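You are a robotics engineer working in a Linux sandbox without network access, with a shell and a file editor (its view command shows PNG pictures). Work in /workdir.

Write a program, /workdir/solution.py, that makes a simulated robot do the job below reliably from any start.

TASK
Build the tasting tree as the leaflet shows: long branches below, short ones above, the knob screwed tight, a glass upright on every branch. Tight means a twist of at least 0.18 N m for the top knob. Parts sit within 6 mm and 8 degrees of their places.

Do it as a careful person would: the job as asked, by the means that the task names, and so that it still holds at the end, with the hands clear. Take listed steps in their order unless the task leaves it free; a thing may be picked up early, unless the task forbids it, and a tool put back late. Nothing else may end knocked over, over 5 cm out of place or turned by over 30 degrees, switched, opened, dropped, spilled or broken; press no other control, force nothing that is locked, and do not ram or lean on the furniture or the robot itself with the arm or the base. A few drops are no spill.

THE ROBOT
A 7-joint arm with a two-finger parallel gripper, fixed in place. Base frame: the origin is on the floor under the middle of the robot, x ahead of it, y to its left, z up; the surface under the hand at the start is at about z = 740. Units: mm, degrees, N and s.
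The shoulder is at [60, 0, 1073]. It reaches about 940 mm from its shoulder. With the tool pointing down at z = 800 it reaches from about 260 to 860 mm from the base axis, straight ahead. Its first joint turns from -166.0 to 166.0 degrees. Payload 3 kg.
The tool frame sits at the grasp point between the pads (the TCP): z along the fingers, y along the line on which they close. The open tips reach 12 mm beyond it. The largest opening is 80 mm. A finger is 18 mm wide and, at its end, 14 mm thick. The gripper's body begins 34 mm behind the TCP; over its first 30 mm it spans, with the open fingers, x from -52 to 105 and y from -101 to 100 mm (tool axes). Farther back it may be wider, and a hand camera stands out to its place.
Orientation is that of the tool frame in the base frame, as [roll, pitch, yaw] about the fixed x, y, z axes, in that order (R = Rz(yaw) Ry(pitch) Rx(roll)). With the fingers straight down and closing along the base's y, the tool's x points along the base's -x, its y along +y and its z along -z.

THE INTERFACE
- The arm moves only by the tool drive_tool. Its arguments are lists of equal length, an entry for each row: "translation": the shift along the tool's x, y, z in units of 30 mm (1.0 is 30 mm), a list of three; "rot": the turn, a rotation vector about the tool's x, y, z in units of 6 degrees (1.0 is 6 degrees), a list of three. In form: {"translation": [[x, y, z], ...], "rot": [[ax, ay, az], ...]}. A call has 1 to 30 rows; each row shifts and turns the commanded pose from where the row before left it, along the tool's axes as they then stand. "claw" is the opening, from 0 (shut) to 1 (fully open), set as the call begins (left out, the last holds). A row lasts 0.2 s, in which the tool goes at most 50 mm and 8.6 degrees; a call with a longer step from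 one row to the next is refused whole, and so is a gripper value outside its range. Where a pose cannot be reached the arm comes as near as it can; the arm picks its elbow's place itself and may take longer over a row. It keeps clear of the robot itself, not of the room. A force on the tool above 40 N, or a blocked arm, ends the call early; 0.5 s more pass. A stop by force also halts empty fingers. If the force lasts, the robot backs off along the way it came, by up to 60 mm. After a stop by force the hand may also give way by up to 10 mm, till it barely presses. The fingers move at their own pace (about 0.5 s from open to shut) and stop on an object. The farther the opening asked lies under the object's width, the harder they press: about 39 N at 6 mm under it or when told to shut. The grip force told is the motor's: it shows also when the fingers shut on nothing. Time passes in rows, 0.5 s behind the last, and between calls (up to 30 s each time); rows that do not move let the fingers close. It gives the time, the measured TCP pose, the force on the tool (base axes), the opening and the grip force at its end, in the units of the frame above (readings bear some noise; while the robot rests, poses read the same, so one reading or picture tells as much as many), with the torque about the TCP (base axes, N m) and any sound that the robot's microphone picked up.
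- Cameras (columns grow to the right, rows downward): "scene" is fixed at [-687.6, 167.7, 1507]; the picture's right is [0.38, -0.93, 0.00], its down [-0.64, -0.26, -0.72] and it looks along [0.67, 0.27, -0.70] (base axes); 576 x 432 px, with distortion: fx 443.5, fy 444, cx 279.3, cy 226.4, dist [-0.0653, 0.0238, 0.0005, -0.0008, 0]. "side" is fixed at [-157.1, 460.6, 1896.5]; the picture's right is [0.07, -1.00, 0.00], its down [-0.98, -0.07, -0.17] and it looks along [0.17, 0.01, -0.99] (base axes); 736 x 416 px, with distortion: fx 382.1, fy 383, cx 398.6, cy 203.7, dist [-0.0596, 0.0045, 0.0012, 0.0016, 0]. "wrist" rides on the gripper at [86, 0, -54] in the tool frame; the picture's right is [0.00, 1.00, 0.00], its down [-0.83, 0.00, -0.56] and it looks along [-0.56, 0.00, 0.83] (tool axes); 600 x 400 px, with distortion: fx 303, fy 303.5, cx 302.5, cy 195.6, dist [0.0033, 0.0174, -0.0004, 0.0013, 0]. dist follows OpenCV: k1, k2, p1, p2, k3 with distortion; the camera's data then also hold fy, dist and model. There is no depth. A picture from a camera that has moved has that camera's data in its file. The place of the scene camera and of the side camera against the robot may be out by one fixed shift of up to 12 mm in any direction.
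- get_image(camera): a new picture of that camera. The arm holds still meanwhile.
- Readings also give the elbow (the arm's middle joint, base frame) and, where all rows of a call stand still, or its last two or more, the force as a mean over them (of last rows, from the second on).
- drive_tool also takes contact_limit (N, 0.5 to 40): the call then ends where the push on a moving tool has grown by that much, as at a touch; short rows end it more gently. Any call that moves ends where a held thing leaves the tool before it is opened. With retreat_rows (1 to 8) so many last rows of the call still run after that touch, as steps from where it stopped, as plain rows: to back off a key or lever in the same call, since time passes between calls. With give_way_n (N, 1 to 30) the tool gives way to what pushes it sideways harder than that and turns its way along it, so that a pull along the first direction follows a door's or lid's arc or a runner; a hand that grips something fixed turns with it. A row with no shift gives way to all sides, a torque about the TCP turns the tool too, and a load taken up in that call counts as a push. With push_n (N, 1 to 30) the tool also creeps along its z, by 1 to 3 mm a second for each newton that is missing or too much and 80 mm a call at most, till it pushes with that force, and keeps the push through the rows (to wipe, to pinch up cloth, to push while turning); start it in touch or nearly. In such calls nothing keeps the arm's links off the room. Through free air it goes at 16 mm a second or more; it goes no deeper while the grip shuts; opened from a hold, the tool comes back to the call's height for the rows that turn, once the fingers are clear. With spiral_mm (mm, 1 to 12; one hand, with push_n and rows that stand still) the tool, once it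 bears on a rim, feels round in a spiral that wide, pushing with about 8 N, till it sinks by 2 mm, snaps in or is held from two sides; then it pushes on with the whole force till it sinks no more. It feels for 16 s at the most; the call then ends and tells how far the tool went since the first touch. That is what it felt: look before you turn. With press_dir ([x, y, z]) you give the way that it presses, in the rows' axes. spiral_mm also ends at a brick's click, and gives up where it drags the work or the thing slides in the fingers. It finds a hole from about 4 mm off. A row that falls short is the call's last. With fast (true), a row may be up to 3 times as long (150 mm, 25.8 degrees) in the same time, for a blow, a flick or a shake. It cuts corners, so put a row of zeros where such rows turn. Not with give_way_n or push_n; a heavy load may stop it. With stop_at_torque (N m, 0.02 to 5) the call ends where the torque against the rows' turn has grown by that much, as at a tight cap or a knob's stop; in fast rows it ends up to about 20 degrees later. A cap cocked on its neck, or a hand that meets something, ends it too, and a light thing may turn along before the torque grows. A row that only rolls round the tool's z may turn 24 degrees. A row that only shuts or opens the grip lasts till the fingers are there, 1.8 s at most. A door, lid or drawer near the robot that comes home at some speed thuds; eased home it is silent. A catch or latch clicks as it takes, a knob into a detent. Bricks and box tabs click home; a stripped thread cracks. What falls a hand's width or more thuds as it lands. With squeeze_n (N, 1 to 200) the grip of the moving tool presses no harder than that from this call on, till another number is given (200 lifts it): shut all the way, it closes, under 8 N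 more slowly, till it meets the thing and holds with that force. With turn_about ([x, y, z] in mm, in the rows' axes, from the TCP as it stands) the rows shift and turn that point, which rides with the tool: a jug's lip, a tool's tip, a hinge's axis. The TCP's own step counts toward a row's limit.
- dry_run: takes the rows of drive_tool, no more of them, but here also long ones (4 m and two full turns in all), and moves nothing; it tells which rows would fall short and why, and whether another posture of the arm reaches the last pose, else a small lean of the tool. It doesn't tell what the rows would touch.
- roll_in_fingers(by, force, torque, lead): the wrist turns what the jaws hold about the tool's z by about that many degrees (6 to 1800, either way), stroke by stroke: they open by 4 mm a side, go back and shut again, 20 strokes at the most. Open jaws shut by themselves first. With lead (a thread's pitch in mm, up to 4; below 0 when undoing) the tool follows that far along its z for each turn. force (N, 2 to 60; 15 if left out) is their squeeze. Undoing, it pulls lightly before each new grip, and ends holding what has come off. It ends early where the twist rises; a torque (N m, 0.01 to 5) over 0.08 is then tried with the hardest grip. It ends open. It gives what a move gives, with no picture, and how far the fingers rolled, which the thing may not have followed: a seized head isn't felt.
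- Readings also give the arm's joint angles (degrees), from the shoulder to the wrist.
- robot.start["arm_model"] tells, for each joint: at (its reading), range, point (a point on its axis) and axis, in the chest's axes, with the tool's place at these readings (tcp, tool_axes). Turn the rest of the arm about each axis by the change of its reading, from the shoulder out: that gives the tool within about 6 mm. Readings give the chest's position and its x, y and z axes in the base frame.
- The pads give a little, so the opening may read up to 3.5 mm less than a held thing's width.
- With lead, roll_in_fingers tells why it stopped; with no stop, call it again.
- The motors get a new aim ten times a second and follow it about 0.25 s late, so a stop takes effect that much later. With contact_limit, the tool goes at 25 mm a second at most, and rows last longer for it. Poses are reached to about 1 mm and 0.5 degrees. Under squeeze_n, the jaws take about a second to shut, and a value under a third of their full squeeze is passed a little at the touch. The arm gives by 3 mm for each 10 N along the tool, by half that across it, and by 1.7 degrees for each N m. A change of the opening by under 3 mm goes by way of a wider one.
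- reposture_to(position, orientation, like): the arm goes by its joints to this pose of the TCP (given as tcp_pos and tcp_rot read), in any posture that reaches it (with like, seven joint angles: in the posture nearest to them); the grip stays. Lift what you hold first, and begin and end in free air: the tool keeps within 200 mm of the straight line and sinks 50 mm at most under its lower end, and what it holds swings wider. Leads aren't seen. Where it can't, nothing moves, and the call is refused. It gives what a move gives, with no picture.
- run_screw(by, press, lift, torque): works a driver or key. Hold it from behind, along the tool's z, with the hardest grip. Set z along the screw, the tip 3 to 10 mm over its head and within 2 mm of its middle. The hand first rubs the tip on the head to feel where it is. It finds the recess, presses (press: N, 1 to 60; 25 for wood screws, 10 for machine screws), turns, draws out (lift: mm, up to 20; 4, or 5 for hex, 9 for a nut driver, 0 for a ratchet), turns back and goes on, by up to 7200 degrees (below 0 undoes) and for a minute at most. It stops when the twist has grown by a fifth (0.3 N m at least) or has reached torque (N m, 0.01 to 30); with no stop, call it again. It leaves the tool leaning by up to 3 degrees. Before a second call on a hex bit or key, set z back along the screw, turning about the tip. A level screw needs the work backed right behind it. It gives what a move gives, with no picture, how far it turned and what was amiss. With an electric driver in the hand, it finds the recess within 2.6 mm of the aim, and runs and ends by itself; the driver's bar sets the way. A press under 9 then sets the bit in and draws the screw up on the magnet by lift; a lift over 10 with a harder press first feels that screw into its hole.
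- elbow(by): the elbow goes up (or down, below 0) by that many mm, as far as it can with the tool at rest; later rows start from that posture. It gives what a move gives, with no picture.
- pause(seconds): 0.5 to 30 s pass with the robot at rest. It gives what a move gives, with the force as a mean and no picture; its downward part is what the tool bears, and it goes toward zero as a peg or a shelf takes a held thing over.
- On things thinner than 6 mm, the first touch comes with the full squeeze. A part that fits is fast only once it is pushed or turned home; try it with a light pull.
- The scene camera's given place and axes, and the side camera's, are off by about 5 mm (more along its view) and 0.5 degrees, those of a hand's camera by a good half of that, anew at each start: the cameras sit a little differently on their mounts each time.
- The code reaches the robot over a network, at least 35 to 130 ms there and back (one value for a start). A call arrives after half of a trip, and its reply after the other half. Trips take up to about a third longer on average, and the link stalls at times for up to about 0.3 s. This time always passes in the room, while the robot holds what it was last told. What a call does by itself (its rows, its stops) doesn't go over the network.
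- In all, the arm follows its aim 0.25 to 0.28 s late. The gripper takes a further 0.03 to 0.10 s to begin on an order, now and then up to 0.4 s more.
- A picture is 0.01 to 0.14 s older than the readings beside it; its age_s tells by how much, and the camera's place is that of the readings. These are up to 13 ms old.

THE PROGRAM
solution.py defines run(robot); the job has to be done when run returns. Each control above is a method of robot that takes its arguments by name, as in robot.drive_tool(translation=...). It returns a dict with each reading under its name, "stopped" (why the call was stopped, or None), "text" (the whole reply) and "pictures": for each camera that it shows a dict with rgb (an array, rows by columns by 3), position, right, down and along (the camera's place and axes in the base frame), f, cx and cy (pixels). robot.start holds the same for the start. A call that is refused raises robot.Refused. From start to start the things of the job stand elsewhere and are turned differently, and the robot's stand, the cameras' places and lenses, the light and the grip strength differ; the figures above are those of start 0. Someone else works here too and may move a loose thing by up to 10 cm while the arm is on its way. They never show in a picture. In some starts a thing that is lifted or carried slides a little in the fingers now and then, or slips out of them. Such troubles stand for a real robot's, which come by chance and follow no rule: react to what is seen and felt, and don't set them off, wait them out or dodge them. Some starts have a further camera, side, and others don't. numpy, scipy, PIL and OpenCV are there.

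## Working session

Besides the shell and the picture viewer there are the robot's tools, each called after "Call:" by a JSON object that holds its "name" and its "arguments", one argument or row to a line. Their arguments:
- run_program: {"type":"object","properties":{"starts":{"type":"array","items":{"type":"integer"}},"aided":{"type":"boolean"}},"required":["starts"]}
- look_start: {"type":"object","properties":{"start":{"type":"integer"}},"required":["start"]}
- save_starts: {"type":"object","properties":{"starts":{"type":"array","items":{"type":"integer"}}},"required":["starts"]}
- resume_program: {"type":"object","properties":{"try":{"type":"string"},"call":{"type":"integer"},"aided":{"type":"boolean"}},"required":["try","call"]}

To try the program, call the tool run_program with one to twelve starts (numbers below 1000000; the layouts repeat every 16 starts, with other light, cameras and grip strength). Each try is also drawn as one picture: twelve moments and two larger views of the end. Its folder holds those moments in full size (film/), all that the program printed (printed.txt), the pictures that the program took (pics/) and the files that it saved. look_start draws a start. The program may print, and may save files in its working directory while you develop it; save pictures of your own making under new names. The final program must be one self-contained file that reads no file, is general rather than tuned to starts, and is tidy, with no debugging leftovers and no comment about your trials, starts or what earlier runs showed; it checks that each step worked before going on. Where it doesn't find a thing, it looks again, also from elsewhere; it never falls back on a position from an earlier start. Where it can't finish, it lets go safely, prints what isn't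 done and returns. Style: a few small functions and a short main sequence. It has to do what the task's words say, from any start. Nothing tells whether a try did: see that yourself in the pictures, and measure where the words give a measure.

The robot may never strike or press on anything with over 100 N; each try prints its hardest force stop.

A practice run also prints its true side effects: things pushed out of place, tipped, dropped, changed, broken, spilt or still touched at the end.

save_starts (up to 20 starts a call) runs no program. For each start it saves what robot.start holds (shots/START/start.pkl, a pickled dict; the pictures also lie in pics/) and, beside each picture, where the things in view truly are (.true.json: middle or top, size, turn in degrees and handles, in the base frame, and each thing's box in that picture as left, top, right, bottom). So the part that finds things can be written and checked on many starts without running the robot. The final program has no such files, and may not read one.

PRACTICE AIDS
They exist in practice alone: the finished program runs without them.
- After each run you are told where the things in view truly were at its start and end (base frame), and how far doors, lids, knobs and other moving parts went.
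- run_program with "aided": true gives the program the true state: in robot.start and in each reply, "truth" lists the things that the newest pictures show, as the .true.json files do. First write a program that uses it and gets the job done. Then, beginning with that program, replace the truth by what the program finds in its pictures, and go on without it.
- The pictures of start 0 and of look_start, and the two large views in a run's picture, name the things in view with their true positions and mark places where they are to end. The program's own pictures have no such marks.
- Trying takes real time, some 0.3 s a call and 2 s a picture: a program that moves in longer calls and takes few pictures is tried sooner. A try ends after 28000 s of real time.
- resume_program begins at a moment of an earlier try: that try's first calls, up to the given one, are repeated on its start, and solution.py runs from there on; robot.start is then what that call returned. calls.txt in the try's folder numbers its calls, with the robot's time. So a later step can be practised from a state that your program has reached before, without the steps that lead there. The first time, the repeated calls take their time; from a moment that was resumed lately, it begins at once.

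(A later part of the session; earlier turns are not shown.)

```bash
cd /workdir; cat src/h_main.py; cat src/g_steps.py
```

```text
# ---------------------------------------------------------------- the job

MOST_SETBACKS = 10


def make_way(cell, part, seats, grips):
    """Parks a loose part that is in the way of bringing this one to some seats; tells whether one was moved."""
    plan = make_plan(cell, part, seats, grips, [])
    return bool(plan) and any(park(cell, other, (part.at, seats[plan.index][:3, 3]))
                              for other in blockers(part, plan, seats[plan.index], cell.others(part)))


def clear_away(cell, part):
    """Parks a part, and before it what is in the way of that; tells whether it was moved."""
    while not park(cell, part):
        if not any(make_way(cell, part, seats, grips) for seats, grips in parkings(cell, part)):
            return False
    return True


def stand_up(cell, part):
    """Brings a fallen part nearer to standing upright on the table; tells whether there was a way to do that."""
    if part.kind in ROUND or not lying(part):
        return clear_away(cell, part)
    for other in sorted(cell.others(part), key=lambda other: distance(other.pose, part.pose))[:3]:
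        if not tipping_stroke(cell, part, cell.others(part)):
            park(cell, other, [part.at])
    stroke = tipping_stroke(cell, part, cell.others(part))
    if stroke:
        tip_over(cell, part, stroke)
    return bool(stroke)


def advance(cell):
    """Puts the next part on the tree, or else clears the way for it."""
    places = cell.due()
    kind = places[0].kind
    seats = [raised(cell.tree.pose @ place.seat, HANDLING[kind].stop) for place in places]
    parts = sorted((part for part in cell.loose if part.kind == kind), key=lambda p: distance(p.pose, cell.tree.pose))
    urgent = [part for part in parts if len(parts) > 1 and crowded_out(cell, part, as_last=True)]
    if any(clear_away(cell, part) for part in urgent[1:]):
        return
    for part in sorted(parts, key=lambda part: part not in urgent):
        plan = make_plan(cell, part, seats, mounting_grips(part), cell.others(part))
        if plan:
            mount(cell, part, places[plan.index], plan)
        if plan or part in urgent and clear_away(cell, part):
            return
    if not any(make_way(cell, part, seats, mounting_grips(part)) or clear_away(cell, part) for part in parts):
        raise Impasse("found no %s that can be brought to the tree" % kind)


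def clear_hand(cell):
    """Puts back what is still in the hand, opens it, and lifts it clear."""
    arm = cell.arm
    arm.rest(5)
    if cell.held and arm.opening > 3:
        set_down(cell, cell.origin)
    cell.held = None
    arm.rest(3, claw=min(arm.opening + 10, 80) / 80)
    arm.follow(legs(cell.climb(arm.aim, cell.level())))


def stand_all_up(cell):
    for _ in range(5):
        if not any(stand_up(cell, part) for part in list(cell.loose) if part.fallen):
            return


def make_room(cell):
    """Moves what the tree would grow over, or the foot if the tree has no room."""
    for part in list(cell.loose):
        if not part.fallen and crowded_out(cell, part):
            clear_away(cell, part)
    stuck = [part for part in cell.loose if crowded_out(cell, part) and not can_grip(cell, part, cell.tree.pose)]
    if not cell.places(True) and (stuck or hemmed_in(cell, cell.tree.pose)):
        way = way_to_room(cell, stuck)
        if way is not None:
            shift_foot(cell, way)
            make_room(cell)


def build(cell):
    """Looks at everything afresh, does the steps that are left, and inspects the tree."""
    clear_hand(cell)
    cell.unwind()
    cell.survey()
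    cell.doubted = None
    print([p.kind[0] for p in cell.loose])  #dev
    stand_all_up(cell)
    make_room(cell)
    while cell.due():
        save(cell)  #dev
        knob = next((place for place in cell.places(True) if place.kind == "knob"), None)
        if knob and not cell.tight:
            tighten(cell, knob)
        else:
            advance(cell)
    cell.inspect()
    if cell.due():
        raise Trouble("a glass is no longer in its place")


def give_up(cell):
    try:
        clear_hand(cell)
    except (Trouble, cell.robot.Refused) as trouble:
        print("The hand could not be cleared: %s." % trouble)
    left = collections.Counter(place.kind for place in cell.places(False))
    notes = ["%d x %s not in place" % (count, kind) for kind, count in left.items()]
    print("Not done: %s." % ("; ".join(notes + ["the knob is not tight"] * (not cell.tight)) or "the last inspection"))


def run(robot):
    robot = devlog.Rec(robot)  #dev
    cell, setbacks = Cell(robot), collections.Counter()
    while max(setbacks.values(), default=0) < MOST_SETBACKS:
        try:
            build(cell)
            print("The tree is built, with the knob tight and a glass on every branch.")
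            return
        except (Trouble, robot.Refused) as trouble:
            print("Setback: %s." % trouble)
            setbacks[len(cell.places(True))] += 3 if isinstance(trouble, Impasse) else 1
    give_up(cell)
# ---------------------------------------------------------------- handling parts

PITCH, TWIST, ROLL_FROM = 1.25, 0.26, 150.0


def check_hold(arm, kind):
    if abs(arm.opening - HANDLING[kind].width) > 4.5:
        raise Trouble("the %s is not between the fingers" % kind)


def check_grip(cell, view):
    """Takes the held part's pose in the fingers from a picture; it may have slid or swung there."""
    kind, rated = cell.held.kind, []
    check_hold(cell.arm, kind)
    shape = Shape([Placed(SHAPES[kind], inverse(cell.grip))])
    slides = mesh(12, 1.0, np.array([[0, 0, 1.0], view.hand[:3, 0] / 2])) - [0, 0, 9]
    for swings in ([], [0], range(-36, 37, 3)):
        held = Part(kind, view.hand, shape)
        if swings:
            scan(held, [view], [], slides, [shift(ry=angle) for angle in swings])
        fit(held, [view], play=(3, 0.5, 3, 0.5, 4, 1), reaches=(8, 6, 4, 3, 2))
        score = support(held, [view])[0]
        moved = distance(held.pose, view.hand) + np.linalg.norm(turn_of(inverse(view.hand) @ held.pose))
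        rated.append((score - 0.003 * moved - 0.015 * bool(swings), score, held.pose @ inverse(cell.grip)))
        print("   hyp", len(swings), round(score, 2), round(moved, 1))  #dev
        if rated[0][1] > 0.6:
            break
    _, score, pose = max(rated, key=lambda rating: rating[0])
    trace("inhand", cell.held, Part(kind, pose), [view], [])  #dev
    if score < 0.35:
        raise Trouble("the %s is not seen in the fingers" % kind)
    cell.held.pose, cell.grip = pose, inverse(pose) @ view.hand


def align(arm, goal):
    """Steps up to a pose till the hand stands there well."""
    for _ in range(3):
        if not arm.move(goal, 4.0, still=2, contact_limit=6):
            raise Trouble("the hand met something")
        if np.linalg.norm((arm.pose - goal)[:2, 3]) < 0.9:
            return


def reach_for(cell, part, grip):
    """Brings the open fingers round a part, after a look at it from close by; gives the hand's goal."""
    arm = cell.arm
    if not cell.travel(backed(part.pose @ grip, HOVER), claw=HANDLING[part.kind].opening / 80):
        raise Trouble("the %s is out of reach" % part.kind)
    views = [cell.look()]
    if not cell.refit(part, views) or part.kind in DISH_AT and is_other_length(part, views, cell.besides(part)):
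        raise Trouble("the %s is not where it was" % part.kind)
    goal = part.pose @ grip
    if not arm.follow(glide(arm.aim, backed(goal, 35), 5.0, ease=False)
                      + glide(backed(goal, 35), goal, 5.0, ease=False) + [goal], contact_limit=4):
        raise Trouble("the hand met something on its way to the %s" % part.kind)
    return goal


def pick(cell, part, plan):
    arm = cell.arm
    cell.doubted, part.pose = part, plan.pick
    goal = reach_for(cell, part, plan.grip)
    arm.shut(GENTLE_SQUEEZE if part.kind == "glass" else FULL_SQUEEZE)
    tell(cell, "shut", goal)  #dev
    check_hold(arm, part.kind)
    cell.loose.remove(part)
    cell.held, cell.grip, cell.origin = part, inverse(part.pose) @ arm.pose, goal
    cell.grip[:3, 3] -= cell.grip[:3, 1] * (cell.grip[:3, 1] @ (cell.grip - plan.grip)[:3, 3])
    if not arm.move(raised(arm.aim, 20), 5.0, contact_limit=8):
        cell.held = None
        raise Trouble("the %s did not come up" % part.kind)
    cell.doubted = None
    check_hold(arm, part.kind)


def back_off(arm):
    arm.follow(glide(arm.aim, backed(arm.aim, 20), 5.0, ease=False)
               + glide(backed(arm.aim, 20), backed(arm.aim, HOVER), 15.0))


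def release(cell):
    cell.arm.rest(4, claw=HANDLING[cell.held.kind].opening / 80)
    cell.held = None
    back_off(cell.arm)


def set_down(cell, goal):
    """Stands the held part on the table, where the hand's pose for that is about known."""
    arm = cell.arm
    if not cell.travel(raised(goal, 85)):
        raise Trouble("the place for the %s is out of reach" % cell.held.kind)
    if arm.move(raised(goal, 8), 5.0, contact_limit=4):
        arm.move(raised(goal, -8), 1.5, contact_limit=3)
    tell(cell, "set down", goal)  #dev
    release(cell)


def move_to(cell, part, seat, plan):
    print("Moving a %s to a free spot." % part.kind)
    pick(cell, part, plan)
    if part.fallen:
        check_grip(cell, cell.look_from(raised(seat @ cell.grip, 85)))
    set_down(cell, seat @ cell.grip)
    part.pose, part.fallen, part.parked = seat, tilt_of(seat) > 45, part.parked + 1
    cell.loose.append(part)
    if not cell.refit(part, [cell.look()]):
        raise Trouble("the %s did not stay where it was put" % part.kind)


def park(cell, part, away_from=()):
    """Puts a loose part on a free spot of the table; tells whether there was a way to do that."""
    for seats, grips in parkings(cell, part, away_from) if part.parked < 3 else []:
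        plan = make_plan(cell, part, seats, grips, cell.others(part))
        if plan:
            move_to(cell, part, seats[plan.index] @ plan.turn, plan)
            return True
    return False


def tip_over(cell, part, stroke):
    """Pushes a flat part that stands on its edge till it falls on its base, and sees where it has come to lie."""
    print("Tipping a %s onto its base." % part.kind)
    arm = cell.arm
    if not cell.travel(raised(stroke[0], 45), claw=0.0):
        raise Trouble("the %s is out of reach" % part.kind)
    stroke = [arm.aim] + stroke
    arm.follow([pose for a, b in zip(stroke, stroke[1:]) for pose in glide(a, b, 5.0, ease=False)], contact_limit=8)
    tell(cell, "tipped", stroke[-1])  #dev
    arm.move(raised(arm.aim, 30), 5.0)
    cell.loose.remove(part)
    cell.examine(apply(part.pose, part.shape.cloud.mean(0) - [0, 0, 15]))


def shift_foot(cell, way):
    """Carries the bare foot by its rod, just off the table."""
    arm, foot, grip = cell.arm, cell.tree, HANDLING["foot"].grips[0]
    options = ranked(Room(cell.besides(foot), "foot"), "foot", [foot.pose], grip)
    if not options:
        raise Trouble("the foot cannot be gripped")
    print("Moving the foot to where the tree has room.")
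    start = reach_for(cell, foot, options[0][2] @ grip)
    arm.shut()
    check_hold(arm, "foot")
    end = shift(*way) @ start
    if arm.follow(glide(start, raised(start, 12), 2.0) + [shift(*way * t) @ raised(start, 12)
                                                          for t in np.linspace(0, 1, 20)]):
        tell(cell, "carried", end)  #dev
        arm.move(raised(end, -5), 1.5, contact_limit=12)
    tell(cell, "foot down", end)  #dev
    arm.rest(4, claw=HANDLING["foot"].opening / 80)
    back_off(arm)
    foot.pose = shift(*way) @ foot.pose
    cell.inspect()


def look_at_tree(cell, hand):
    """From beside the pose, where the held part hides little, checks the grip and the tree's place."""
    room = Room([cell.leaflet])
    sides = [within_reach(at_height(hand, cell.level()) @ shift(y=side)) for side in (-125, 125)]
    view = cell.look_from(min(sides, key=lambda side: room.cost(side) + distance(side, cell.arm.aim) / 100))
    check_grip(cell, view)
    known = cell.tree.pose
    if not cell.refit(cell.tree, [view], 8.0):
        raise Trouble("the tree is not where it was")
    if distance(cell.tree.pose, known) < 2 and abs(turn_of(inverse(known) @ cell.tree.pose)[2]) < 1.5:
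        cell.tree.pose = known


def way_left(cell, seat):
    """How far the held part has yet to go down."""
    return (cell.arm.pose @ inverse(cell.grip) - seat)[2, 3] - HANDLING[cell.held.kind].stop


def press_down(cell, seat, limit):
    """Sets the held part upright where it is, and presses it down, giving way to the sides."""
    arm, kind = cell.arm, cell.held.kind
    upright = seat @ shift(ry=-0.7 * (kind in DISH_AT))
    upright[:3, 3] = (arm.aim @ inverse(cell.grip))[:3, 3]
    end = at_height(upright, seat[2, 3] + HANDLING[kind].stop - 4)
    poses = glide(upright @ cell.grip, end @ cell.grip, HANDLING[kind].creep, ease=False)
    arm.follow(poses + poses[-1:], give_way_n=1, contact_limit=limit)
    tell(cell, "pushed", seat @ cell.grip)  #dev
    check_hold(arm, kind)


def push_home(cell, seat):
    """Pushes the held part down, feeling for the hole where it gets no farther; tells whether it is home."""
    arm, way = cell.arm, HANDLING[cell.held.kind]
    height, spirals = np.inf, 0 if cell.held.kind == "glass" else 2
    for limit in (4, 6, 6, 6, 6, 6):
        press_down(cell, seat, limit)
        stuck = way_left(cell, seat) > height - 6
        if way_left(cell, seat) < (min(4.5, (way.entry - way.stop) / 2) if stuck else 2.2):
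            return True
        if stuck and not spirals:
            return False
        if stuck:
            spirals -= 1
            arm.rest(5, 1.0, push_n=4, spiral_mm=4, press_dir=(-arm.aim[2, :3]).tolist())
            tell(cell, "spiral", seat @ cell.grip)  #dev
        height = way_left(cell, seat)
        if np.linalg.norm((arm.pose @ inverse(cell.grip) - seat)[:2, 3]) > 7:
            return False
        if height < 2.2:
            return True
    return False


def has_room(cell, seat):
    """Whether the hand, as it now holds the part, can bring it all the way to its seat."""
    kind = cell.held.kind
    return Room([cell.leaflet, cell.tree], kind).gap(raised(seat @ cell.grip, HANDLING[kind].stop)) > 0


def insert(cell, seat):
    """Pushes the held part home; a branch may swing in the fingers and jam, so it is looked at and pushed on."""
    for _ in range(3):
        if not push_home(cell, seat):
            return False
        if cell.held.kind not in DISH_AT:
            return True
        check_grip(cell, cell.look())
        print("  way left %.1f" % way_left(cell, seat))  #dev
        if way_left(cell, seat) < 3.8:
            return True
        if way_left(cell, seat) > 12 or not has_room(cell, seat):
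            return False
    return False


def lower(cell, seat):
    """Brings the held part down on its seat, or else up again; tells whether it is home."""
    arm, kind = cell.arm, cell.held.kind
    entry = HANDLING[kind].entry
    if not has_room(cell, seat):
        raise Trouble("the %s has moved too far in the fingers" % kind)
    if not cell.travel(raised(seat @ cell.grip, max(cell.level() - (seat @ cell.grip)[2, 3], entry + 8))):
        raise Trouble("the place of the %s is out of reach" % kind)
    if not arm.move(raised(seat @ cell.grip, entry + 8), 5.0, contact_limit=5):
        raise Trouble("the %s met something over the tree" % kind)
    view = cell.look()
    check_grip(cell, view)
    print("  tree under the hand %.2f/%d" % support(cell.tree, [view], [cell.held]))  #dev
    if support(cell.tree, [view], [cell.held])[0] < 0.25:
        raise Trouble("the tree is not under the hand")
    align(arm, raised(seat @ cell.grip, entry + 4))
    if insert(cell, seat):
        return True
    arm.move(raised(arm.aim, seat[2, 3] + entry + 8 - (arm.aim @ inverse(cell.grip))[2, 3]), 3.0)
    return False


def mount(cell, part, place, plan):
    """Fetches a part, puts it in its place on the tree, and checks that it sits there."""
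    pick(cell, part, plan)
    for _ in range(3):
        look_at_tree(cell, cell.tree.pose @ place.seat @ plan.turn @ cell.grip)
        if lower(cell, cell.tree.pose @ place.seat @ plan.turn):
            release(cell)
            if not cell.check(place, [cell.look()]):
                raise Trouble("the %s does not sit in its place" % part.kind)
            return
    raise Trouble("the %s would not go in" % part.kind)


def takes_twist(arm):
    """Whether the knob, turned slowly in the hardest grip, stands up to the twist that counts as tight."""
    arm.shut(trust=1.0)
    check_hold(arm, "knob")
    start = arm.pose  #dev
    print("  torque", arm.reply["torque"])  #dev
    arm.follow([arm.aim @ shift(rz=0.4 * row) for row in range(1, 31)], stop_at_torque=TWIST)
    print("  twist", arm.reply["torque"], arm.reply["stopped"], six(inverse(start) @ arm.pose), arm.reply["text"][-200:])  #dev
    return "torque" in (arm.reply["stopped"] or "")


def roll_tight(cell):
    """Starts the gripped knob on its thread, and rolls it down; tells whether it has become tight."""
    arm = cell.arm
    arm.follow([arm.aim @ shift(rz=min(7.5 * row, 60)) for row in range(1, 11)], 1.0, push_n=4, stop_at_torque=0.1)
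    for _ in range(6):
        tell(cell, "roll", cell.tree.pose)  #dev
        arm.note(cell.robot.roll_in_fingers(by=1080, force=15, lead=PITCH, torque=TWIST))
        tell(cell, "roll end", cell.tree.pose)  #dev
        why = arm.reply["stopped"]
        if why and "twist" not in why:
            return False
        if why and takes_twist(arm):
            return True
    return False


def tighten(cell, place):
    """Screws down the knob that stands on the stud, and checks that it has gone down."""
    arm, seat = cell.arm, raised(cell.tree.pose @ place.seat, KNOB_TRAVEL)
    goal = hand_at((seat @ HANDLING["knob"].grips[0])[:3, 3], azimuth(seat) + ROLL_FROM)
    cell.unwind(ROLL_FROM)
    if not cell.travel(backed(goal, 40), claw=0.6):
        raise Trouble("the knob on the tree is out of reach")
    if not cell.check(place, [cell.look()]):
        raise Trouble("the knob is not on the stud")
    align(arm, goal)
    arm.shut()
    check_hold(arm, "knob")
    cell.tight = roll_tight(cell)
    tell(cell, "rolled", cell.tree.pose)  #dev
    arm.rest(4, 1.0, claw=0.55)
    back_off(arm)
    if not (cell.check(place, [cell.look()]) and cell.tight):
        raise Trouble("the knob is not screwed down tight")
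```

```bash
cd /workdir; cat src/f_choose.py; cat src/d_plan.py
```

```text
# ---------------------------------------------------------------- choosing how to move a part

class Plan(NamedTuple):
    grip: np.ndarray   # the hand in the part's frame
    pick: np.ndarray   # the part's pose, in the like turn that goes with the grip
    index: int         # of the seat
    turn: np.ndarray   # of the part on that seat


def ranked(room, kind, poses, grip, top=LOW_TOP):
    """Costs, indices and turns of the poses at which a part can be held in a grip, the best first."""
    options = [(room.cost(pose @ turn @ grip, top), index, turn)
               for index, pose in enumerate(poses) for turn in yaws(HANDLING[kind].turns)]
    return sorted((option for option in options if option[0] < np.inf), key=lambda option: option[0])


def upside_down(part):
    return part.kind == "knob" and tilt_of(part.pose) > 120


def lying(part):
    return tilt_of(part.pose) > 45


def grips_for(part):
    if upside_down(part):
        return UPSIDE_DOWN_GRIPS
    return RAISING_GRIPS[part.kind] if part.kind in ROUND and lying(part) else HANDLING[part.kind].grips


def mounting_grips(part):
    """On the tree a branch needs the camera outside."""
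    return [grip for grip in grips_for(part) if not (part.kind in DISH_AT and grip[0, 0] < 0)]


def make_plan(cell, part, seats, grips, loose):
    """The easiest way to bring a part to one of some seats that avoids the loose parts given."""
    room, options = Room([cell.leaflet, cell.tree] + loose, part.kind), []
    taken = [bool(loose) and Room(loose).gap_round(part.kind, seat) < 5 for seat in seats]
    for rank, grip in enumerate(grips):
        picks = ranked(room, part.kind, [part.pose], grip)
        puts = picks and [put for put in ranked(room, part.kind, seats, grip, HIGH_TOP) if not taken[put[1]]]
        if puts:
            options.append((picks[0][0] + puts[0][0] + 6 * rank / len(grips), grip, picks, puts))
        if len(options) > 2 and min(option[0] for option in options) < 4:
            break
    cell.unwind()
    for _, grip, picks, puts in sorted(options, key=lambda option: option[0])[:8]:
        for _, _, turn in (picks[::2] + picks[1::2])[:8]:
            hand = part.pose @ turn @ grip
            fetch = cell.climb(backed(hand, HOVER), cell.level())[::-1] + [hand, at_height(hand, LOW_TOP)]
            if cell.can_pass(fetch):
                for _, index, seated in puts[:6]:
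                    goal = seats[index] @ seated @ grip
                    if cell.can_pass([fetch[-1], at_height(goal, HIGH_TOP), goal, backed(goal, HOVER)]):
                        return Plan(grip, part.pose @ turn, index, seated)
                break
    return None


def blockers(part, plan, seat, loose):
    """The loose parts that are in the way of a plan."""
    rooms = [(other, Room([other], part.kind)) for other in loose]
    return [other for other, room in rooms if room.gap_round(part.kind, seat) < 5
            or room.cost(plan.pick @ plan.grip) + room.cost(seat @ plan.turn @ plan.grip) == np.inf]


def crowded_out(cell, part, as_last=False):
    """Whether the tree would come too near a loose part, or leave no way to grip it as first or last of its kind."""
    places = list(itertools.chain(*cell.steps))
    own = [index for index, place in enumerate(places) if place.kind == part.kind]
    whole, then = (Part("foot", cell.tree.pose, tree_shape([(place.kind, place.seat) for place in some]))
                   for some in (places, places[:own[-1] + 1 if as_last else own[0]]))
    room = Room([cell.leaflet, then], part.kind)
    if Room([whole]).gap_round(part.kind, part.pose) < 6 or room.gap_over(part.kind, part.pose) < 6:
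        return True
    return not any(room.cost(part.pose @ turn @ grip) < 35
                   for grip in mounting_grips(part) for turn in yaws(HANDLING[part.kind].turns))


def hemmed_in(cell, pose):
    """Whether the leaflet or the arm's reach would keep the hand from some place of a tree at this pose."""
    members = []
    for step in cell.steps:
        kind = step[0].kind
        room = Room([cell.leaflet, Part("foot", pose, tree_shape(members))], kind)
        hands = [turn @ grip for grip in mounting_grips(Part(kind, pose)) for turn in yaws(HANDLING[kind].turns)
                 if grip[2, 2] < -0.85]
        for place in step:
            seat = raised(pose @ place.seat, HANDLING[kind].stop)
            if Room([cell.leaflet]).gap_over(kind, seat) < 3 or all(
                    room.cost(seat @ hand, HIGH_TOP) == np.inf for hand in hands):
                return True
        members += [(kind, place.seat) for place in step]
    return False


def can_grip(cell, part, foot):
    room = Room([cell.leaflet, Part("foot", foot)], part.kind)
    return any(ranked(room, part.kind, [part.pose], grip) for grip in grips_for(part))


def way_to_room(cell, stuck):
    """The shortest free shift of the bare foot that gives room for the tree and to grip some parts, or None."""
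    room, foot = Room(cell.besides(cell.tree)), cell.tree.pose
    for way in sorted(mesh(120, 15.0), key=np.linalg.norm):
        if (all(room.gap_round("foot", shift(*way * t) @ foot) > 4 for t in (0.25, 0.5, 0.75, 1))
                and inset(cell.table, (foot[:3, 3] + way)[None])[0] > 90
                and all(all(can_grip(cell, part, pose) for part in stuck) and not hemmed_in(cell, pose)
                        for pose in (shift(*way) @ foot, shift(*0.75 * way) @ foot))):
            return way
    return None


def free_spot(cell, part, away_from):
    """A roomy spot of the table, well away from some points, from which a part is easy to fetch; x points outwards."""
    spots = cell.table[:, :2]
    radius, angle = np.hypot(*(spots - SHOULDER).T), bearing((spots - SHOULDER).T)
    room = KDTree(np.vstack([other.cloud[:, :2] for other in cell.besides(part)])).query(spots)[0]
    merit = np.minimum(room, 150) - 0.03 * np.hypot(*(spots - part.at[:2]).T) - 0.1 * np.abs(radius - 600)
    for point in (cell.tree.at, *away_from):
        merit -= np.maximum(270 - np.hypot(*(spots - point[:2]).T), 0)
    merit[(inset(cell.table, spots) < 75) | (radius < 370) | (radius > 740) | (angle > 118)] = -np.inf
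    return shift(*cell.table[merit.argmax()], rz=angle[merit.argmax()])


def parkings(cell, part, away_from=()):
    """Seats on a free spot with the grips for them: upright, or else on its side and handy to be stood up."""
    spot = free_spot(cell, part, away_from)
    if part.kind in DISH_AT:
        middle = shift(-0.6 * DISH_AT[part.kind])
        return [([spot @ turn @ middle for turn in yaws(range(120, 361, 30))], grips_for(part))]
    if not (part.kind in ROUND and lying(part)):
        return [([spot], grips_for(part))]
    on_its_side = [spot @ turn @ ON_ITS_SIDE[part.kind] for turn in yaws(range(-30, 181, 30))]
    if upside_down(part):
        return [(on_its_side, UPSIDE_DOWN_GRIPS)]
    return [([spot], grips_for(part)), (on_its_side[3:], LEVEL_GRIPS[part.kind])]


def tipping_stroke(cell, part, loose):
    """The way for the shut fingers that tips a flat part from its edge onto its base, or None."""
    middle, face = apply(part.pose, [DISH_AT.get(part.kind, 0), 0, 6]), bearing(part.pose[:3, 2])
    points = apply(shift(*middle[:2], cell.tree.at[2], rz=face), [(55, 0, 34), (15, 0, 48), (-25, 0, 48), (-62, 0, 48)])
    strokes = [[hand_at(point, face + turn, lean) for point in points]
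               for lean in (0, -20, 20) for turn in range(0, 360, 45)]
    room = Room([cell.leaflet, cell.tree] + loose, "short branch")
    costs = [max(room.cost(hand) for hand in stroke) + index / 8 for index, stroke in enumerate(strokes)]
    for index in np.argsort(costs)[:4]:
        if costs[index] < np.inf and cell.can_pass([at_height(strokes[index][0], cell.level())] + strokes[index]):
            return strokes[index]
    return None
# ---------------------------------------------------------------- room for the hand

PALM = [Box((-24, 24), (-102, 102), (-34, -60)), Box((-32, 32), (-104, 104), (-60, -125)),
        Box((-53, -24), (-17, 17), (-36, -80)), Box((74, 106), (-15, 15), (-45, -84)),
        Box((24, 80), (-7, 7), (-62, -100)), Box((-45, 45), (-45, 45), (-100, -270)),
        Box((-30, 30), (-92, 92), (-105, -165))]
FOREARM = Box((-55, 390), (-85, 85), (-52, 52))
UPPER_ARM_LENGTH, FOREARM_LENGTH = 326.6, 392.8
HOVER, LEAST_GAP = 60.0, 2.0
LOW_TOP, HIGH_TOP = TABLE_Z + 150, TABLE_Z + 295


def forearm_of(hand):
    """The forearm's frame, from the wrist towards the elbow, and the reach that the arm has to spare."""
    shoulder, back = np.r_[SHOULDER, SHOULDER_Z], apply(hand, [0, 0, -210])
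    inward = shoulder - back - hand[:3, 2] * ((shoulder - back) @ hand[:3, 2])
    wrist = back + 88 * inward / np.linalg.norm(inward)
    span = np.linalg.norm(shoulder - wrist)
    bend = np.arccos(min((span ** 2 + FOREARM_LENGTH ** 2 - UPPER_ARM_LENGTH ** 2) / (2 * span * FOREARM_LENGTH), 1))
    rise = np.degrees(bend + np.arcsin((shoulder - wrist)[2] / span))
    frame = shift(*wrist, rz=bearing(shoulder - wrist)) @ shift(ry=-rise)
    return frame, UPPER_ARM_LENGTH + FOREARM_LENGTH - span


def past_mast(forearm):
    """By how much the arm has swung too far for its elbow to keep off the robot's camera mast."""
    elbow = apply(forearm, [FOREARM_LENGTH, 0, 0])
    return max(azimuth(forearm) - np.interp(elbow[2], (1340, 1390), (140, 111)), 0)


def within_reach(hand):
    """The pose, drawn in if the arm would be stretched, and swung back from the mast."""
    while forearm_of(hand)[1] < 8:
        hand = shift(*(SHOULDER - hand[:2, 3]) / 200) @ hand
    return shift(*SHOULDER, rz=-past_mast(forearm_of(hand)[0])) @ shift(*-SHOULDER) @ hand


class Room:
    """The free space that some parts leave for the wide open hand, or for the hand as it grips a kind of part."""

    def __init__(self, parts, kind=None):
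        pads = fingers(HANDLING[kind].opening, HANDLING[kind].width) if kind else fingers(80)
        self.cloud = np.vstack([part.cloud for part in parts])
        self.boxes = np.array([(box.frame[:3, 3], box.half) for box in PALM + pads])
        self.corners, self.tips = (np.vstack([box.corners for box in some]) for some in (PALM, pads))

    def gap(self, hand):
        x, y, z = local = hand[:3, :3].T @ (self.cloud - hand[:3, 3]).T
        near = local[:, (np.abs(x - 25) < 100) & (np.abs(y) < 125) & (z < 30), None]
        outside = np.maximum(np.abs(near - self.boxes[:, 0].T[:, None]) - self.boxes[:, 1].T[:, None], 0)
        high = self.cloud[self.cloud[:, 2] > hand[2, 3] + 40]
        return min(np.sqrt((outside ** 2).sum(0).min(initial=400)), apply(hand, self.corners)[:, 2].min() - TABLE_Z,
                   FOREARM.gap(apply(inverse(forearm_of(hand)[0]), high)).min(initial=99) - 5)

    def gap_round(self, kind, pose):
        local = apply(inverse(pose), self.cloud)
        return SHAPES[kind].gap(local[np.abs(local).max(1) < 140]).min(initial=30)

    def gap_over(self, kind, pose):
        """The least gap round a part that is lifted straight up from a pose."""
        return min(self.gap_round(kind, raised(pose, height)) for height in range(10, 200, 12))

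    def cost(self, hand, top=LOW_TOP):
        """How awkward a pose is, with the way back from it and the way up to a height; infinite if it cannot be."""
        hover, gap = backed(hand, HOVER), 30
        if apply(hand, self.tips)[:, 2].min() < TABLE_Z or abs(hand[2, 1]) > 0.6:
            return np.inf
        forearms = [forearm_of(pose) for pose in (hand, hover, at_height(hand, top))]
        spare, crook = np.min([(spare, -frame[:3, 2] @ hand[:3, 2]) for frame, spare in forearms], axis=0)
        mast = max(past_mast(forearm_of(at_height(pose, max(pose[2, 3], LOW_TOP)))[0]) for pose in (hand, hover))
        if spare < 0 or crook < -0.2 or mast > 4:
            return np.inf
        for pose in [hand, backed(hand, 25), hover] + [raised(hand, by) for by in (25, 70, 125)] + [raised(hover, 55)]:
            gap = min(gap, self.gap(pose))
            if gap < LEAST_GAP:
                return np.inf
        turn = abs(wrist_turn(hand) - 50)
        return (0.25 * max(14 - gap, 0) ** 2 + turn / 40 + max(turn - 145, 0) / 3 + max(30 - spare, 0) / 3
                + 25 * max(0.35 - crook, 0) + 20 * abs(hand[2, 1]) + mast + past_mast(forearms[-1][0]) / 4)


# ---------------------------------------------------------------- the leaflet's steps

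class Handling(NamedTuple):
    grips: list      # hand poses in the part's frame, the best first
    turns: range     # the turns about its upright that leave the part the same
    width: float     # between the pads
    opening: float   # of the fingers on their way to and from the part
    entry: float     # how high over its seat the part first meets the tree
    creep: float     # mm a row, from there down
    stop: float = 0  # how high over its seat the hand's way down ends
    pace: float = 38  # mm a row, while it is carried


def grips(point, headings, leans=(0, 10, -12, 20, -24, 30, -36, 40, -48, 50, -60)):
    return [hand_at(point, heading, lean) for lean in leans for heading in headings]


def bar_grips(*spots):
    return [grip for x, z in spots for grip in grips((x, 0, z), (180, 0))]


ANY_TURN = range(0, 360, 15)
HANDLING = {
    "foot": Handling(grips((0, 0, 150), [45]), range(0, 360, 90), 7.3, 30, 0, 1.5),
    "long branch": Handling(bar_grips((45, 24), (52, 29), (30, 29)), range(1), 8, 20, 19, 1.1),
    "short branch": Handling(bar_grips((22, 26), (25, 29), (8, 29)), range(1), 8, 20, 19, 1.1),
    "sleeve": Handling(grips((0, 0, 64), [0]), ANY_TURN, 23, 46, 105, 3.0, 15, 25),
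    "hub": Handling(grips((0, 0, 16), range(0, 90, 15)), range(0, 360, 90), 59, 80, 35, 1.5),
    "knob": Handling(grips((0, 0, 24), [0]), ANY_TURN, 27, 50, 11, 1.5, 6.5, 25),
    "glass": Handling(grips((0, 0, 60), [0]), ANY_TURN, 51, 70, 10, 1.5),
}
WAISTS = {"sleeve": (6, 0, 50), "knob": (4.5, 0, 25), "glass": (2, 0, 50)}
RAISING_GRIPS = {kind: grips(point, [0], (-66, -74, -56)) for kind, point in WAISTS.items()}
LEVEL_GRIPS = {kind: grips(point, [0], (-90, -105, -120)) + grips(point, [180], (90, 105, 70))
               for kind, point in WAISTS.items()}
UPSIDE_DOWN_GRIPS = grips((4.5, 0, 20), [0], (-125, -135))
ON_ITS_SIDE = {"sleeve": shift(-35, 0, 11.9, ry=90), "knob": shift(-20, 0, 13.8, ry=90),
               "glass": shift(-40, 0, 19.1, ry=84.2)}


class Place:
    """Where a part belongs, in the foot's frame; `pose` is where it was seen once it is there."""

    def __init__(self, kind, offset, on=None):
        self.kind, self.offset, self.on, self.pose = kind, offset, on, None

    @property
    def seat(self):
        if self.on is None:
            return self.offset
        return (self.on.seat if self.on.pose is None else self.on.pose) @ self.offset


def leaflet_steps():
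    """The places to be filled, step by step."""
    def branches(kind, level, on=None):
        return [Place(kind, shift(rz=90 * k) @ shift(SOCKET_RADIUS, 0, level - PEG), on) for k in range(4)]

    def glasses(branches):
        return [Place("glass", shift(DISH_AT[on.kind], 0, DISH_FLOOR), on) for on in branches]

    hub = Place("hub", shift(z=UPPER_HUB_TOP - 24, rz=45))
    long, short = branches("long branch", LOWER_HUB_TOP), branches("short branch", 24, hub)
    return [long, [Place("sleeve", shift(z=LOWER_HUB_TOP))], [hub], [Place("knob", shift(z=UPPER_HUB_TOP))],
            short, glasses(long), glasses(short)]


def tree_shape(members):
    """The foot with parts on it, given as kinds with poses."""
    return Shape([Placed(SHAPES[kind], pose) for kind, pose in [("foot", np.eye(4))] + members])
```

```bash
cd /workdir; cat src/e_cell.py; cat src/c_arm.py
```

```text
# ---------------------------------------------------------------- the work place

SWEEPS = ((495, 0, -17), (600, 60, -25), (420, 170, -34))
SEATED = (1, 1, 1, 0.3, 1, 1)
KNOB_TRAVEL = 5.5


def legs(corners):
    return [pose for a, b in zip(corners, corners[1:]) for pose in glide(a, b, 30.0)]


class Cell:
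    """The arm, and what is known of the things round it."""

    def __init__(self, robot):
        self.robot, self.arm = robot, Arm(robot)
        self.drift, self.mount, self.calibrated = np.eye(4), np.eye(4), False
        self.steps, self.tight = leaflet_steps(), False
        self.leaflet, self.tree, self.loose, self.table, self.doubted = None, None, [], None, None
        self.held, self.grip, self.origin, self.unreached = None, None, None, []

    def places(self, filled):
        return [place for step in self.steps for place in step if (place.pose is not None) == filled]

    def due(self):
        """The empty places of the first step that is not done."""
        return next(filter(None, ([place for place in step if place.pose is None] for step in self.steps)), [])

    def missing(self):
        return (collections.Counter(place.kind for place in self.places(False))
                - collections.Counter(part.kind for part in self.loose))

    def others(self, part):
        return [other for other in self.loose if other is not part]

    def besides(self, *parts):
        return [part for part in [self.leaflet, self.tree, self.held] + self.loose if part and part not in parts]

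    def fill(self, place, pose):
        place.pose = pose
        self.tree.shape = tree_shape([(place.kind, place.pose) for place in self.places(True)])

    # ------------------------------------------------------------ moving about

    def top(self):
        return self.tree.cloud[:, 2].max() if self.tree else TABLE_Z + 250

    def level(self):
        """The height of the hand at which it, and what it holds, pass over the tree."""
        return self.top() + 25 + (self.grip[2, 3] if self.held else 15)

    def clears(self, hands, parts):
        """Whether the hand at these poses, and what it holds, keep well off the parts."""
        if self.leaflet is None:
            return True
        room = Room([part for part in parts if part])
        return all(room.gap(hand) > 10 and (
            not self.held or room.gap_round(self.held.kind, hand @ inverse(self.grip)) > 10) for hand in hands)

    def climb(self, hand, level):
        """Poses from the hand's up to a level: straight up, or partly aside where the reach ends."""
        if level < hand[2, 3] + 2:
            return [hand]
        top = at_height(hand, level)
        aside = [raised(hand, max(LOW_TOP - hand[2, 3], 2)), within_reach(top)]
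        if distance(aside[1], top) > 10 and level > LOW_TOP + 20 and self.clears(legs(aside), [self.tree]):
            return [hand] + aside
        return [hand, top]

    def way_to(self, goal, turn):
        """Up, across where the leaflet lets the hand pass, and down; the wrist ends at the turn given."""
        step = HANDLING[self.held.kind].pace if self.held else 45.0
        for level in self.level() + np.arange(0, 200, 20):
            up, down = (self.climb(pose, level) for pose in (self.arm.aim, goal))
            *across, end = glide(up[-1], down[-1], step, turn - self.arm.wrist)
            across = [within_reach(hand) for hand in across] + [end]
            if self.clears(across, [self.leaflet]):
                break
        return legs(up) + across + legs(down[::-1])

    def go(self, goal, turn, **options):
        self.arm.follow(self.way_to(goal, turn), **options)
        if self.arm.reply["stopped"]:
            raise Trouble("a move was stopped: %s" % self.arm.reply["stopped"])
        return distance(self.arm.pose, goal) < 8 and np.linalg.norm(turn_of(inverse(goal) @ self.arm.pose)) < 3

    def unwind(self, turn=45.0):
        """Brings the arm back to its plain posture, high over the table, if it has wandered from that."""
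        if abs(self.arm.reply["joint angles"][2]) > 35:
            angle = min(azimuth(self.arm.aim), 100)
            rest = hand_at(apply(shift(*SHOULDER, rz=angle), [520, 0, TABLE_Z + 350]), angle + turn)
            if not self.go(rest, turn):
                self.arm.follow(legs(self.climb(self.arm.aim, rest[2, 3])))
            before = np.round(self.arm.reply["joint angles"]), self.arm.reply["clock"]  #dev
            self.arm.straighten(rest)
            print("  unwind", *before, np.round(self.arm.reply["joint angles"]), self.arm.reply["clock"])  #dev

    def travel(self, goal, **options):
        """Goes to a pose over the top of things, in another posture if need be; tells whether the hand got there."""
        usual = wrist_turn(goal)
        if self.go(goal, usual, **options):
            return True
        for turn in [usual] + [other for other in (usual - 360, usual + 360) if -150 < other < 240]:
            print("  fell short", round(usual), round(turn), self.arm.reply["joint angles"])  #dev
            self.unwind(np.clip(turn, -90, 180))
            if self.go(goal, turn, **options):
                return True
        self.unreached.append(goal)
        return False

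    def can_pass(self, goals):
        """Whether the arm reaches some poses, none of which lies over or under one that it has failed to reach."""
        return not any(distance(at_height(missed, goal[2, 3]), goal) < 15
                       and np.linalg.norm(turn_of(inverse(missed) @ goal)) < 6
                       for missed in self.unreached for goal in goals) and self.arm.can_pass(goals)

    # ------------------------------------------------------------ looking

    def look(self):
        view = View(self.robot.get_image(camera="wrist")["pictures"]["wrist"], self.arm.pose, self.arm.opening)
        view.camera = self.drift @ view.stated @ self.mount
        if self.held:
            self.held.pose = view.hand @ inverse(self.grip)
        return view

    def look_from(self, hand, **options):
        """A picture from a pose, or from as near it as the reach, the tree and the leaflet allow."""
        for _ in range(20):
            if self.clears([within_reach(hand)], [self.leaflet, self.tree]):
                break
            hand = hand @ shift(*-15 * CAMERA_LOOKS)
        self.travel(within_reach(hand), **options)
        return self.look()

    def look_round(self, point):
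        """Close pictures of a point from four sides."""
        outward = bearing(point[:2] - SHOULDER)
        return [self.look_from(looking_at(point, outward + heading, lean, 250), claw=1.0)
                for heading, lean in ((170, 0), (90, -25), (0, 0), (-80, -25))]

    def overview(self, radius, turn, lean):
        """Pictures from high above, along the table as far as it is seen to go."""
        fixed = [View(picture) for name, picture in self.robot.start["pictures"].items() if name != "wrist"]
        angles, views = list(np.arange(-40.0, 111, 25)), []
        while True:
            top = table_top(fixed + views, 25.0)[:, :2] - SHOULDER
            spans = bearing(top[np.hypot(*top.T) < 750].T)
            over = [angle for angle in angles if spans.min() + 5 < angle < spans.max() - 5]
            if not over:
                return views
            now = azimuth(self.arm.pose)
            angle = min(over if views else (over[0], over[-1]), key=lambda angle: abs(angle - now))
            angles.remove(angle)
            point = apply(shift(*SHOULDER, rz=angle), [radius, 0, TABLE_Z + 445])
            views.append(self.look_from(hand_at(point, angle + turn, lean), claw=1.0))

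    # ------------------------------------------------------------ taking stock

    def refit(self, part, views, span=6.0, play=ON_TABLE):
        """Takes a part's pose from pictures, if they show it near where it was."""
        trial, others = part.copy(), self.besides(part)
        angles = [0] if part.kind in ROUND else range(-12, 13, 3) if part.kind in DISH_AT and span > 4 else [0, -4, 4]
        scan(trial, views, others, mesh(span, 1.0), yaws(angles, DISH_AT.get(part.kind, 0) * (span > 4)))
        if not part.fallen:
            fit(trial, views, others, play)
        trace("refit", part, trial, views, others)  #dev
        if support(trial, views, others)[0] < SEEN:
            return False
        part.pose = trial.pose
        return True

    def check(self, place, views):
        """Records, and tells, whether the pictures show a part sitting in a place."""
        self.fill(place, None)
        seat = raised(self.tree.pose @ place.seat, 0.6 * KNOB_TRAVEL * (place.kind == "knob" and not self.tight))
        part = Part(place.kind, seat)
        if self.refit(part, views, 3.0, SEATED) and distance(part.pose, seat) < 4.5 and tilt_of(part.pose) < 5:
            self.fill(place, inverse(self.tree.pose) @ part.pose if place.kind in DISH_AT else place.seat)
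        return place.pose is not None

    def calibrate(self, views):
        """Finds how the camera sits on the hand, from pictures of the bare foot from four sides."""
        equations = np.vstack([np.hstack([np.eye(3), -view.hand[:3, :3]]) for view in views] + [np.eye(6)[2:3]])
        offsets = np.concatenate([view.hand[:3, 3] - view.stated[:3, 3] for view in views] + [[0]])
        drift, foot = shift(*np.linalg.lstsq(equations, offsets, rcond=None)[0][:3]), self.tree.copy()
        for view in views:
            view.camera = drift @ view.stated
        scan(foot, views, [], mesh(9, 1.5), yaws([0]))
        fit(foot, views, play=(5, 5, 3, 0, 0, 5), reaches=(8, 6, 4, 3, 2, 1.5, 1.5), mount_play=(3, 3, 5, .5, .5, .5))
        trace("calibrate", self.tree, foot, views, [])  #dev
        if min(support(foot, [view])[0] for view in views) < 0.55:
            raise Trouble("the foot did not stay in its place")
        self.drift, self.mount = drift, inverse(drift @ views[0].stated) @ views[0].camera
        self.tree.pose, self.calibrated = foot.pose, True

    def inspect(self):
        """Takes the tree's pose from close pictures, and checks its glasses and the places that are due."""
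        views = self.look_round(np.r_[self.tree.at[:2], self.top() - 105])
        if not self.calibrated:
            self.calibrate(views)
        elif not self.refit(self.tree, views):
            raise Trouble("the tree did not stay in its place")
        for place in itertools.chain(*self.steps):
            if place in self.due() or place.kind == "glass" and place.pose is not None:
                self.check(place, views)
        return views

    def find_tree(self, views, grid):
        """Tells whether the pictures show the foot, in its old place or anywhere else."""
        if self.places(True) and self.refit(self.tree, views):
            return True
        found = find_foot(self.tree or Part("foot", np.eye(4)), views, grid, [self.leaflet])
        if found and self.calibrated:
            found.pose[2, 3] = self.tree.at[2]
        self.tree = found or self.tree
        return found is not None

    def examine(self, spot):
        """Looks closely at a spot, and takes note of a missing part that lies there."""
        views = self.look_round(spot)
        others = [other for other in self.besides() if other is self.leaflet or np.linalg.norm(other.at - spot) < 280]
        kinds = set(self.missing()) | (set(DISH_AT) if set(DISH_AT) & set(self.missing()) else set())
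        part = find_fallen(sorted(kinds), spot, self.tree.at[2], views, others)
        trace("fallen", Part(part.kind, shift(*spot)), part, views, others)  #dev
        if part.score > SEEN:
            self.loose.append(part)

    def search_fallen(self, views):
        """Examines what stands out from the table and the tree, as long as parts are missing."""
        near = self.tree.at + mesh(150, 6.0)
        points = np.vstack([table_top(views, 6.0) + [0, 0, z] for z in (10, 22)]
                           + [near + [0, 0, z] for z in range(34, 210, 12)])
        spots = red_spots(views, points, self.besides()) if "knob" in self.missing() else []
        for spot in spots + strange_spots(views, points, self.table, self.besides()):
            if self.missing():
                self.examine(spot)

    def survey(self):
        """Finds the leaflet, the tree and the loose parts, from other sides too if some are missing."""
        seen, close, self.loose = [], [], []
        for sweep in SWEEPS:
            views = self.overview(*sweep)
            seen += views
            self.leaflet, self.table, grid = find_leaflet(seen), table_top(seen, 20.0), table_top(seen, 3.0)
            if not close and self.find_tree(views, grid):
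                close = self.inspect()
                for view in seen:
                    view.camera = self.drift @ view.stated @ self.mount
            if close:
                grid[:, 2] = self.table[:, 2] = self.tree.at[2]
                self.loose += [part for part in find_parts(self.missing(), views, grid, self.besides())
                               if not (self.doubted and distance(part.pose, self.doubted.pose) < 20)]
                if self.missing() and sweep != SWEEPS[0]:
                    self.search_fallen(seen + close)
                if not self.missing():
                    return
        if not close:
            raise Trouble("the foot was not found")
# ---------------------------------------------------------------- the arm

GENTLE_SQUEEZE, FULL_SQUEEZE = 20, 200


def rows_between(poses):
    steps = [inverse(a) @ b for a, b in zip(poses, poses[1:])]
    return {"translation": [(step[:3, 3] / 30).tolist() for step in steps],
            "rot": [(turn_of(step) / 6).tolist() for step in steps]}


def in_rows(poses):
    """The poses after the first, with more between them wherever a step is too long for a row."""
    rows = []
    for a, b in zip(poses, poses[1:]):
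        step = np.r_[(inverse(a) @ b)[:3, 3], turn_of(inverse(a) @ b)]
        count = 1 + int(max(np.linalg.norm(step[:3]) / 49, np.linalg.norm(step[3:]) / 8.5))
        rows += [a @ shift(*step * k / count) for k in range(1, count + 1)]
    return rows


def heading_of(hand):
    return bearing(hand[:3, 1]) - 90


def azimuth(pose):
    return bearing(pose[:2, 3] - SHOULDER)


def radius_of(pose):
    return np.linalg.norm(pose[:2, 3] - SHOULDER)


def wrist_turn(hand):
    """The hand's heading against the direction from the shoulder, in the range that the wrist has there."""
    return wrap(heading_of(hand) - azimuth(hand), np.interp(azimuth(hand), (88, 110), (-134, -120)))


def glide(start, end, step, wrist=0.0, ease=True):
    """Poses on an arc round the shoulder, the wrist turning by about `wrist`."""
    swing = wrap(azimuth(end) - azimuth(start))
    spin = swing + wrist + wrap(heading_of(end) - heading_of(start) - swing - wrist)
    tip = turn_of(inverse(start) @ shift(rz=-spin) @ end)
    radii, heights = np.array([radius_of(start), radius_of(end)]), np.array([start[2, 3], end[2, 3]])
    length = np.linalg.norm([np.radians(swing) * radii.max(), np.ptp(radii), np.ptp(heights)])
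    pace = np.ones(int(np.ceil(max(length / step, np.hypot(spin, np.linalg.norm(tip)) / 7.5, 1))))
    if ease and len(pace) > 1:
        pace = np.r_[0.3, 0.7, pace[1:], 0.7, 0.3]
    poses = []
    for t in np.cumsum(pace) / pace.sum():
        pose = shift(rz=spin * t) @ start @ shift(0, 0, 0, *tip * t)
        pose[:3, 3] = apply(shift(*SHOULDER, rz=azimuth(start) + swing * t),
                            [radii @ [1 - t, t], 0, heights @ [1 - t, t]])
        poses.append(pose)
    return poses


class Arm:
    """Moves the hand to poses, keeping an estimate of the pose that the motors aim at."""

    def __init__(self, robot):
        self.robot = robot
        self.reply = robot.start
        self.aim = self.pose

    @property
    def pose(self):
        pose = shift(*self.reply["tcp_pos"])
        pose[:3, :3] = Rotation.from_euler("xyz", self.reply["tcp_rot"], degrees=True).as_matrix()
        return pose

    @property
    def opening(self):
        return self.reply["gripper_width"]

    @property
    def force(self):
        return np.array(self.reply.get("mean force", self.reply["wrist_force"]), float)

    @property
    def wrist(self):
        """The wrist's turn as it stands, which may lie a little outside its usual range."""
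        return wrap(wrist_turn(self.aim), -self.reply["joint angles"][6] - 180)

    def note(self, reply, trust=1.0):
        """Takes in a reply; `trust` is how far the aim's estimate follows the measured pose."""
        self.reply = reply
        error = inverse(self.aim) @ self.pose
        if reply["stopped"] or np.linalg.norm(error[:3, 3]) > 8:
            trust = 1.0
        self.aim = self.aim @ shift(*trust * error[:3, 3], *trust * turn_of(error))

    def follow(self, poses, trust=0.6, **options):
        """Runs through the poses; tells whether the hand got to the last without a stop."""
        while poses:
            poses = in_rows([self.aim] + poses)
            count = -(-len(poses) // ((len(poses) + 29) // 30))
            part, poses = poses[:count], poses[count:]
            reply = self.robot.drive_tool(**rows_between([self.aim] + part), **options)
            self.aim = part[-1]
            self.note(reply, trust)
            if reply["stopped"] or distance(self.pose, part[-1]) > 12:
                return False
        return True

    def move(self, goal, step=40.0, still=0, **options):
        return self.follow(glide(self.aim, goal, step, ease=step > 10) + [goal] * still, **options)

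    def rest(self, rows=3, trust=0.0, **options):
        return self.follow([self.aim] * rows, trust, **options)

    def shut(self, squeeze=FULL_SQUEEZE, trust=0.0):
        """Closes the fingers; from wide open they close gently, and only then press hard."""
        for force in sorted({GENTLE_SQUEEZE if self.opening > 40 else squeeze, squeeze}):
            self.rest(4, trust, claw=0.0, squeeze_n=force)

    def straighten(self, goal):
        """Goes by the joints to a pose in free air, in the posture that has the elbow on top."""
        angles = Rotation.from_matrix(goal[:3, :3]).as_euler("xyz", degrees=True).tolist()
        joints = [float(azimuth(goal)), 0, 0, 120, 0, 60, -float(wrist_turn(goal))]
        try:
            self.note(self.robot.reposture_to(position=goal[:3, 3].tolist(), orientation=angles, like=joints))
        except self.robot.Refused as reason:
            print("The arm keeps its posture: %s." % reason)

    def can_pass(self, goals):
        """Whether the arm reaches these poses one after the other."""
        poses, turn = [self.aim], self.wrist
        for goal in goals:
            way = glide(poses[-1], goal, 40.0, wrist_turn(goal) - turn, ease=False)
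            poses, turn = poses + way[::-1][::6][::-1], wrist_turn(goal)
        return "would fall short" not in self.robot.dry_run(**rows_between(poses))
```

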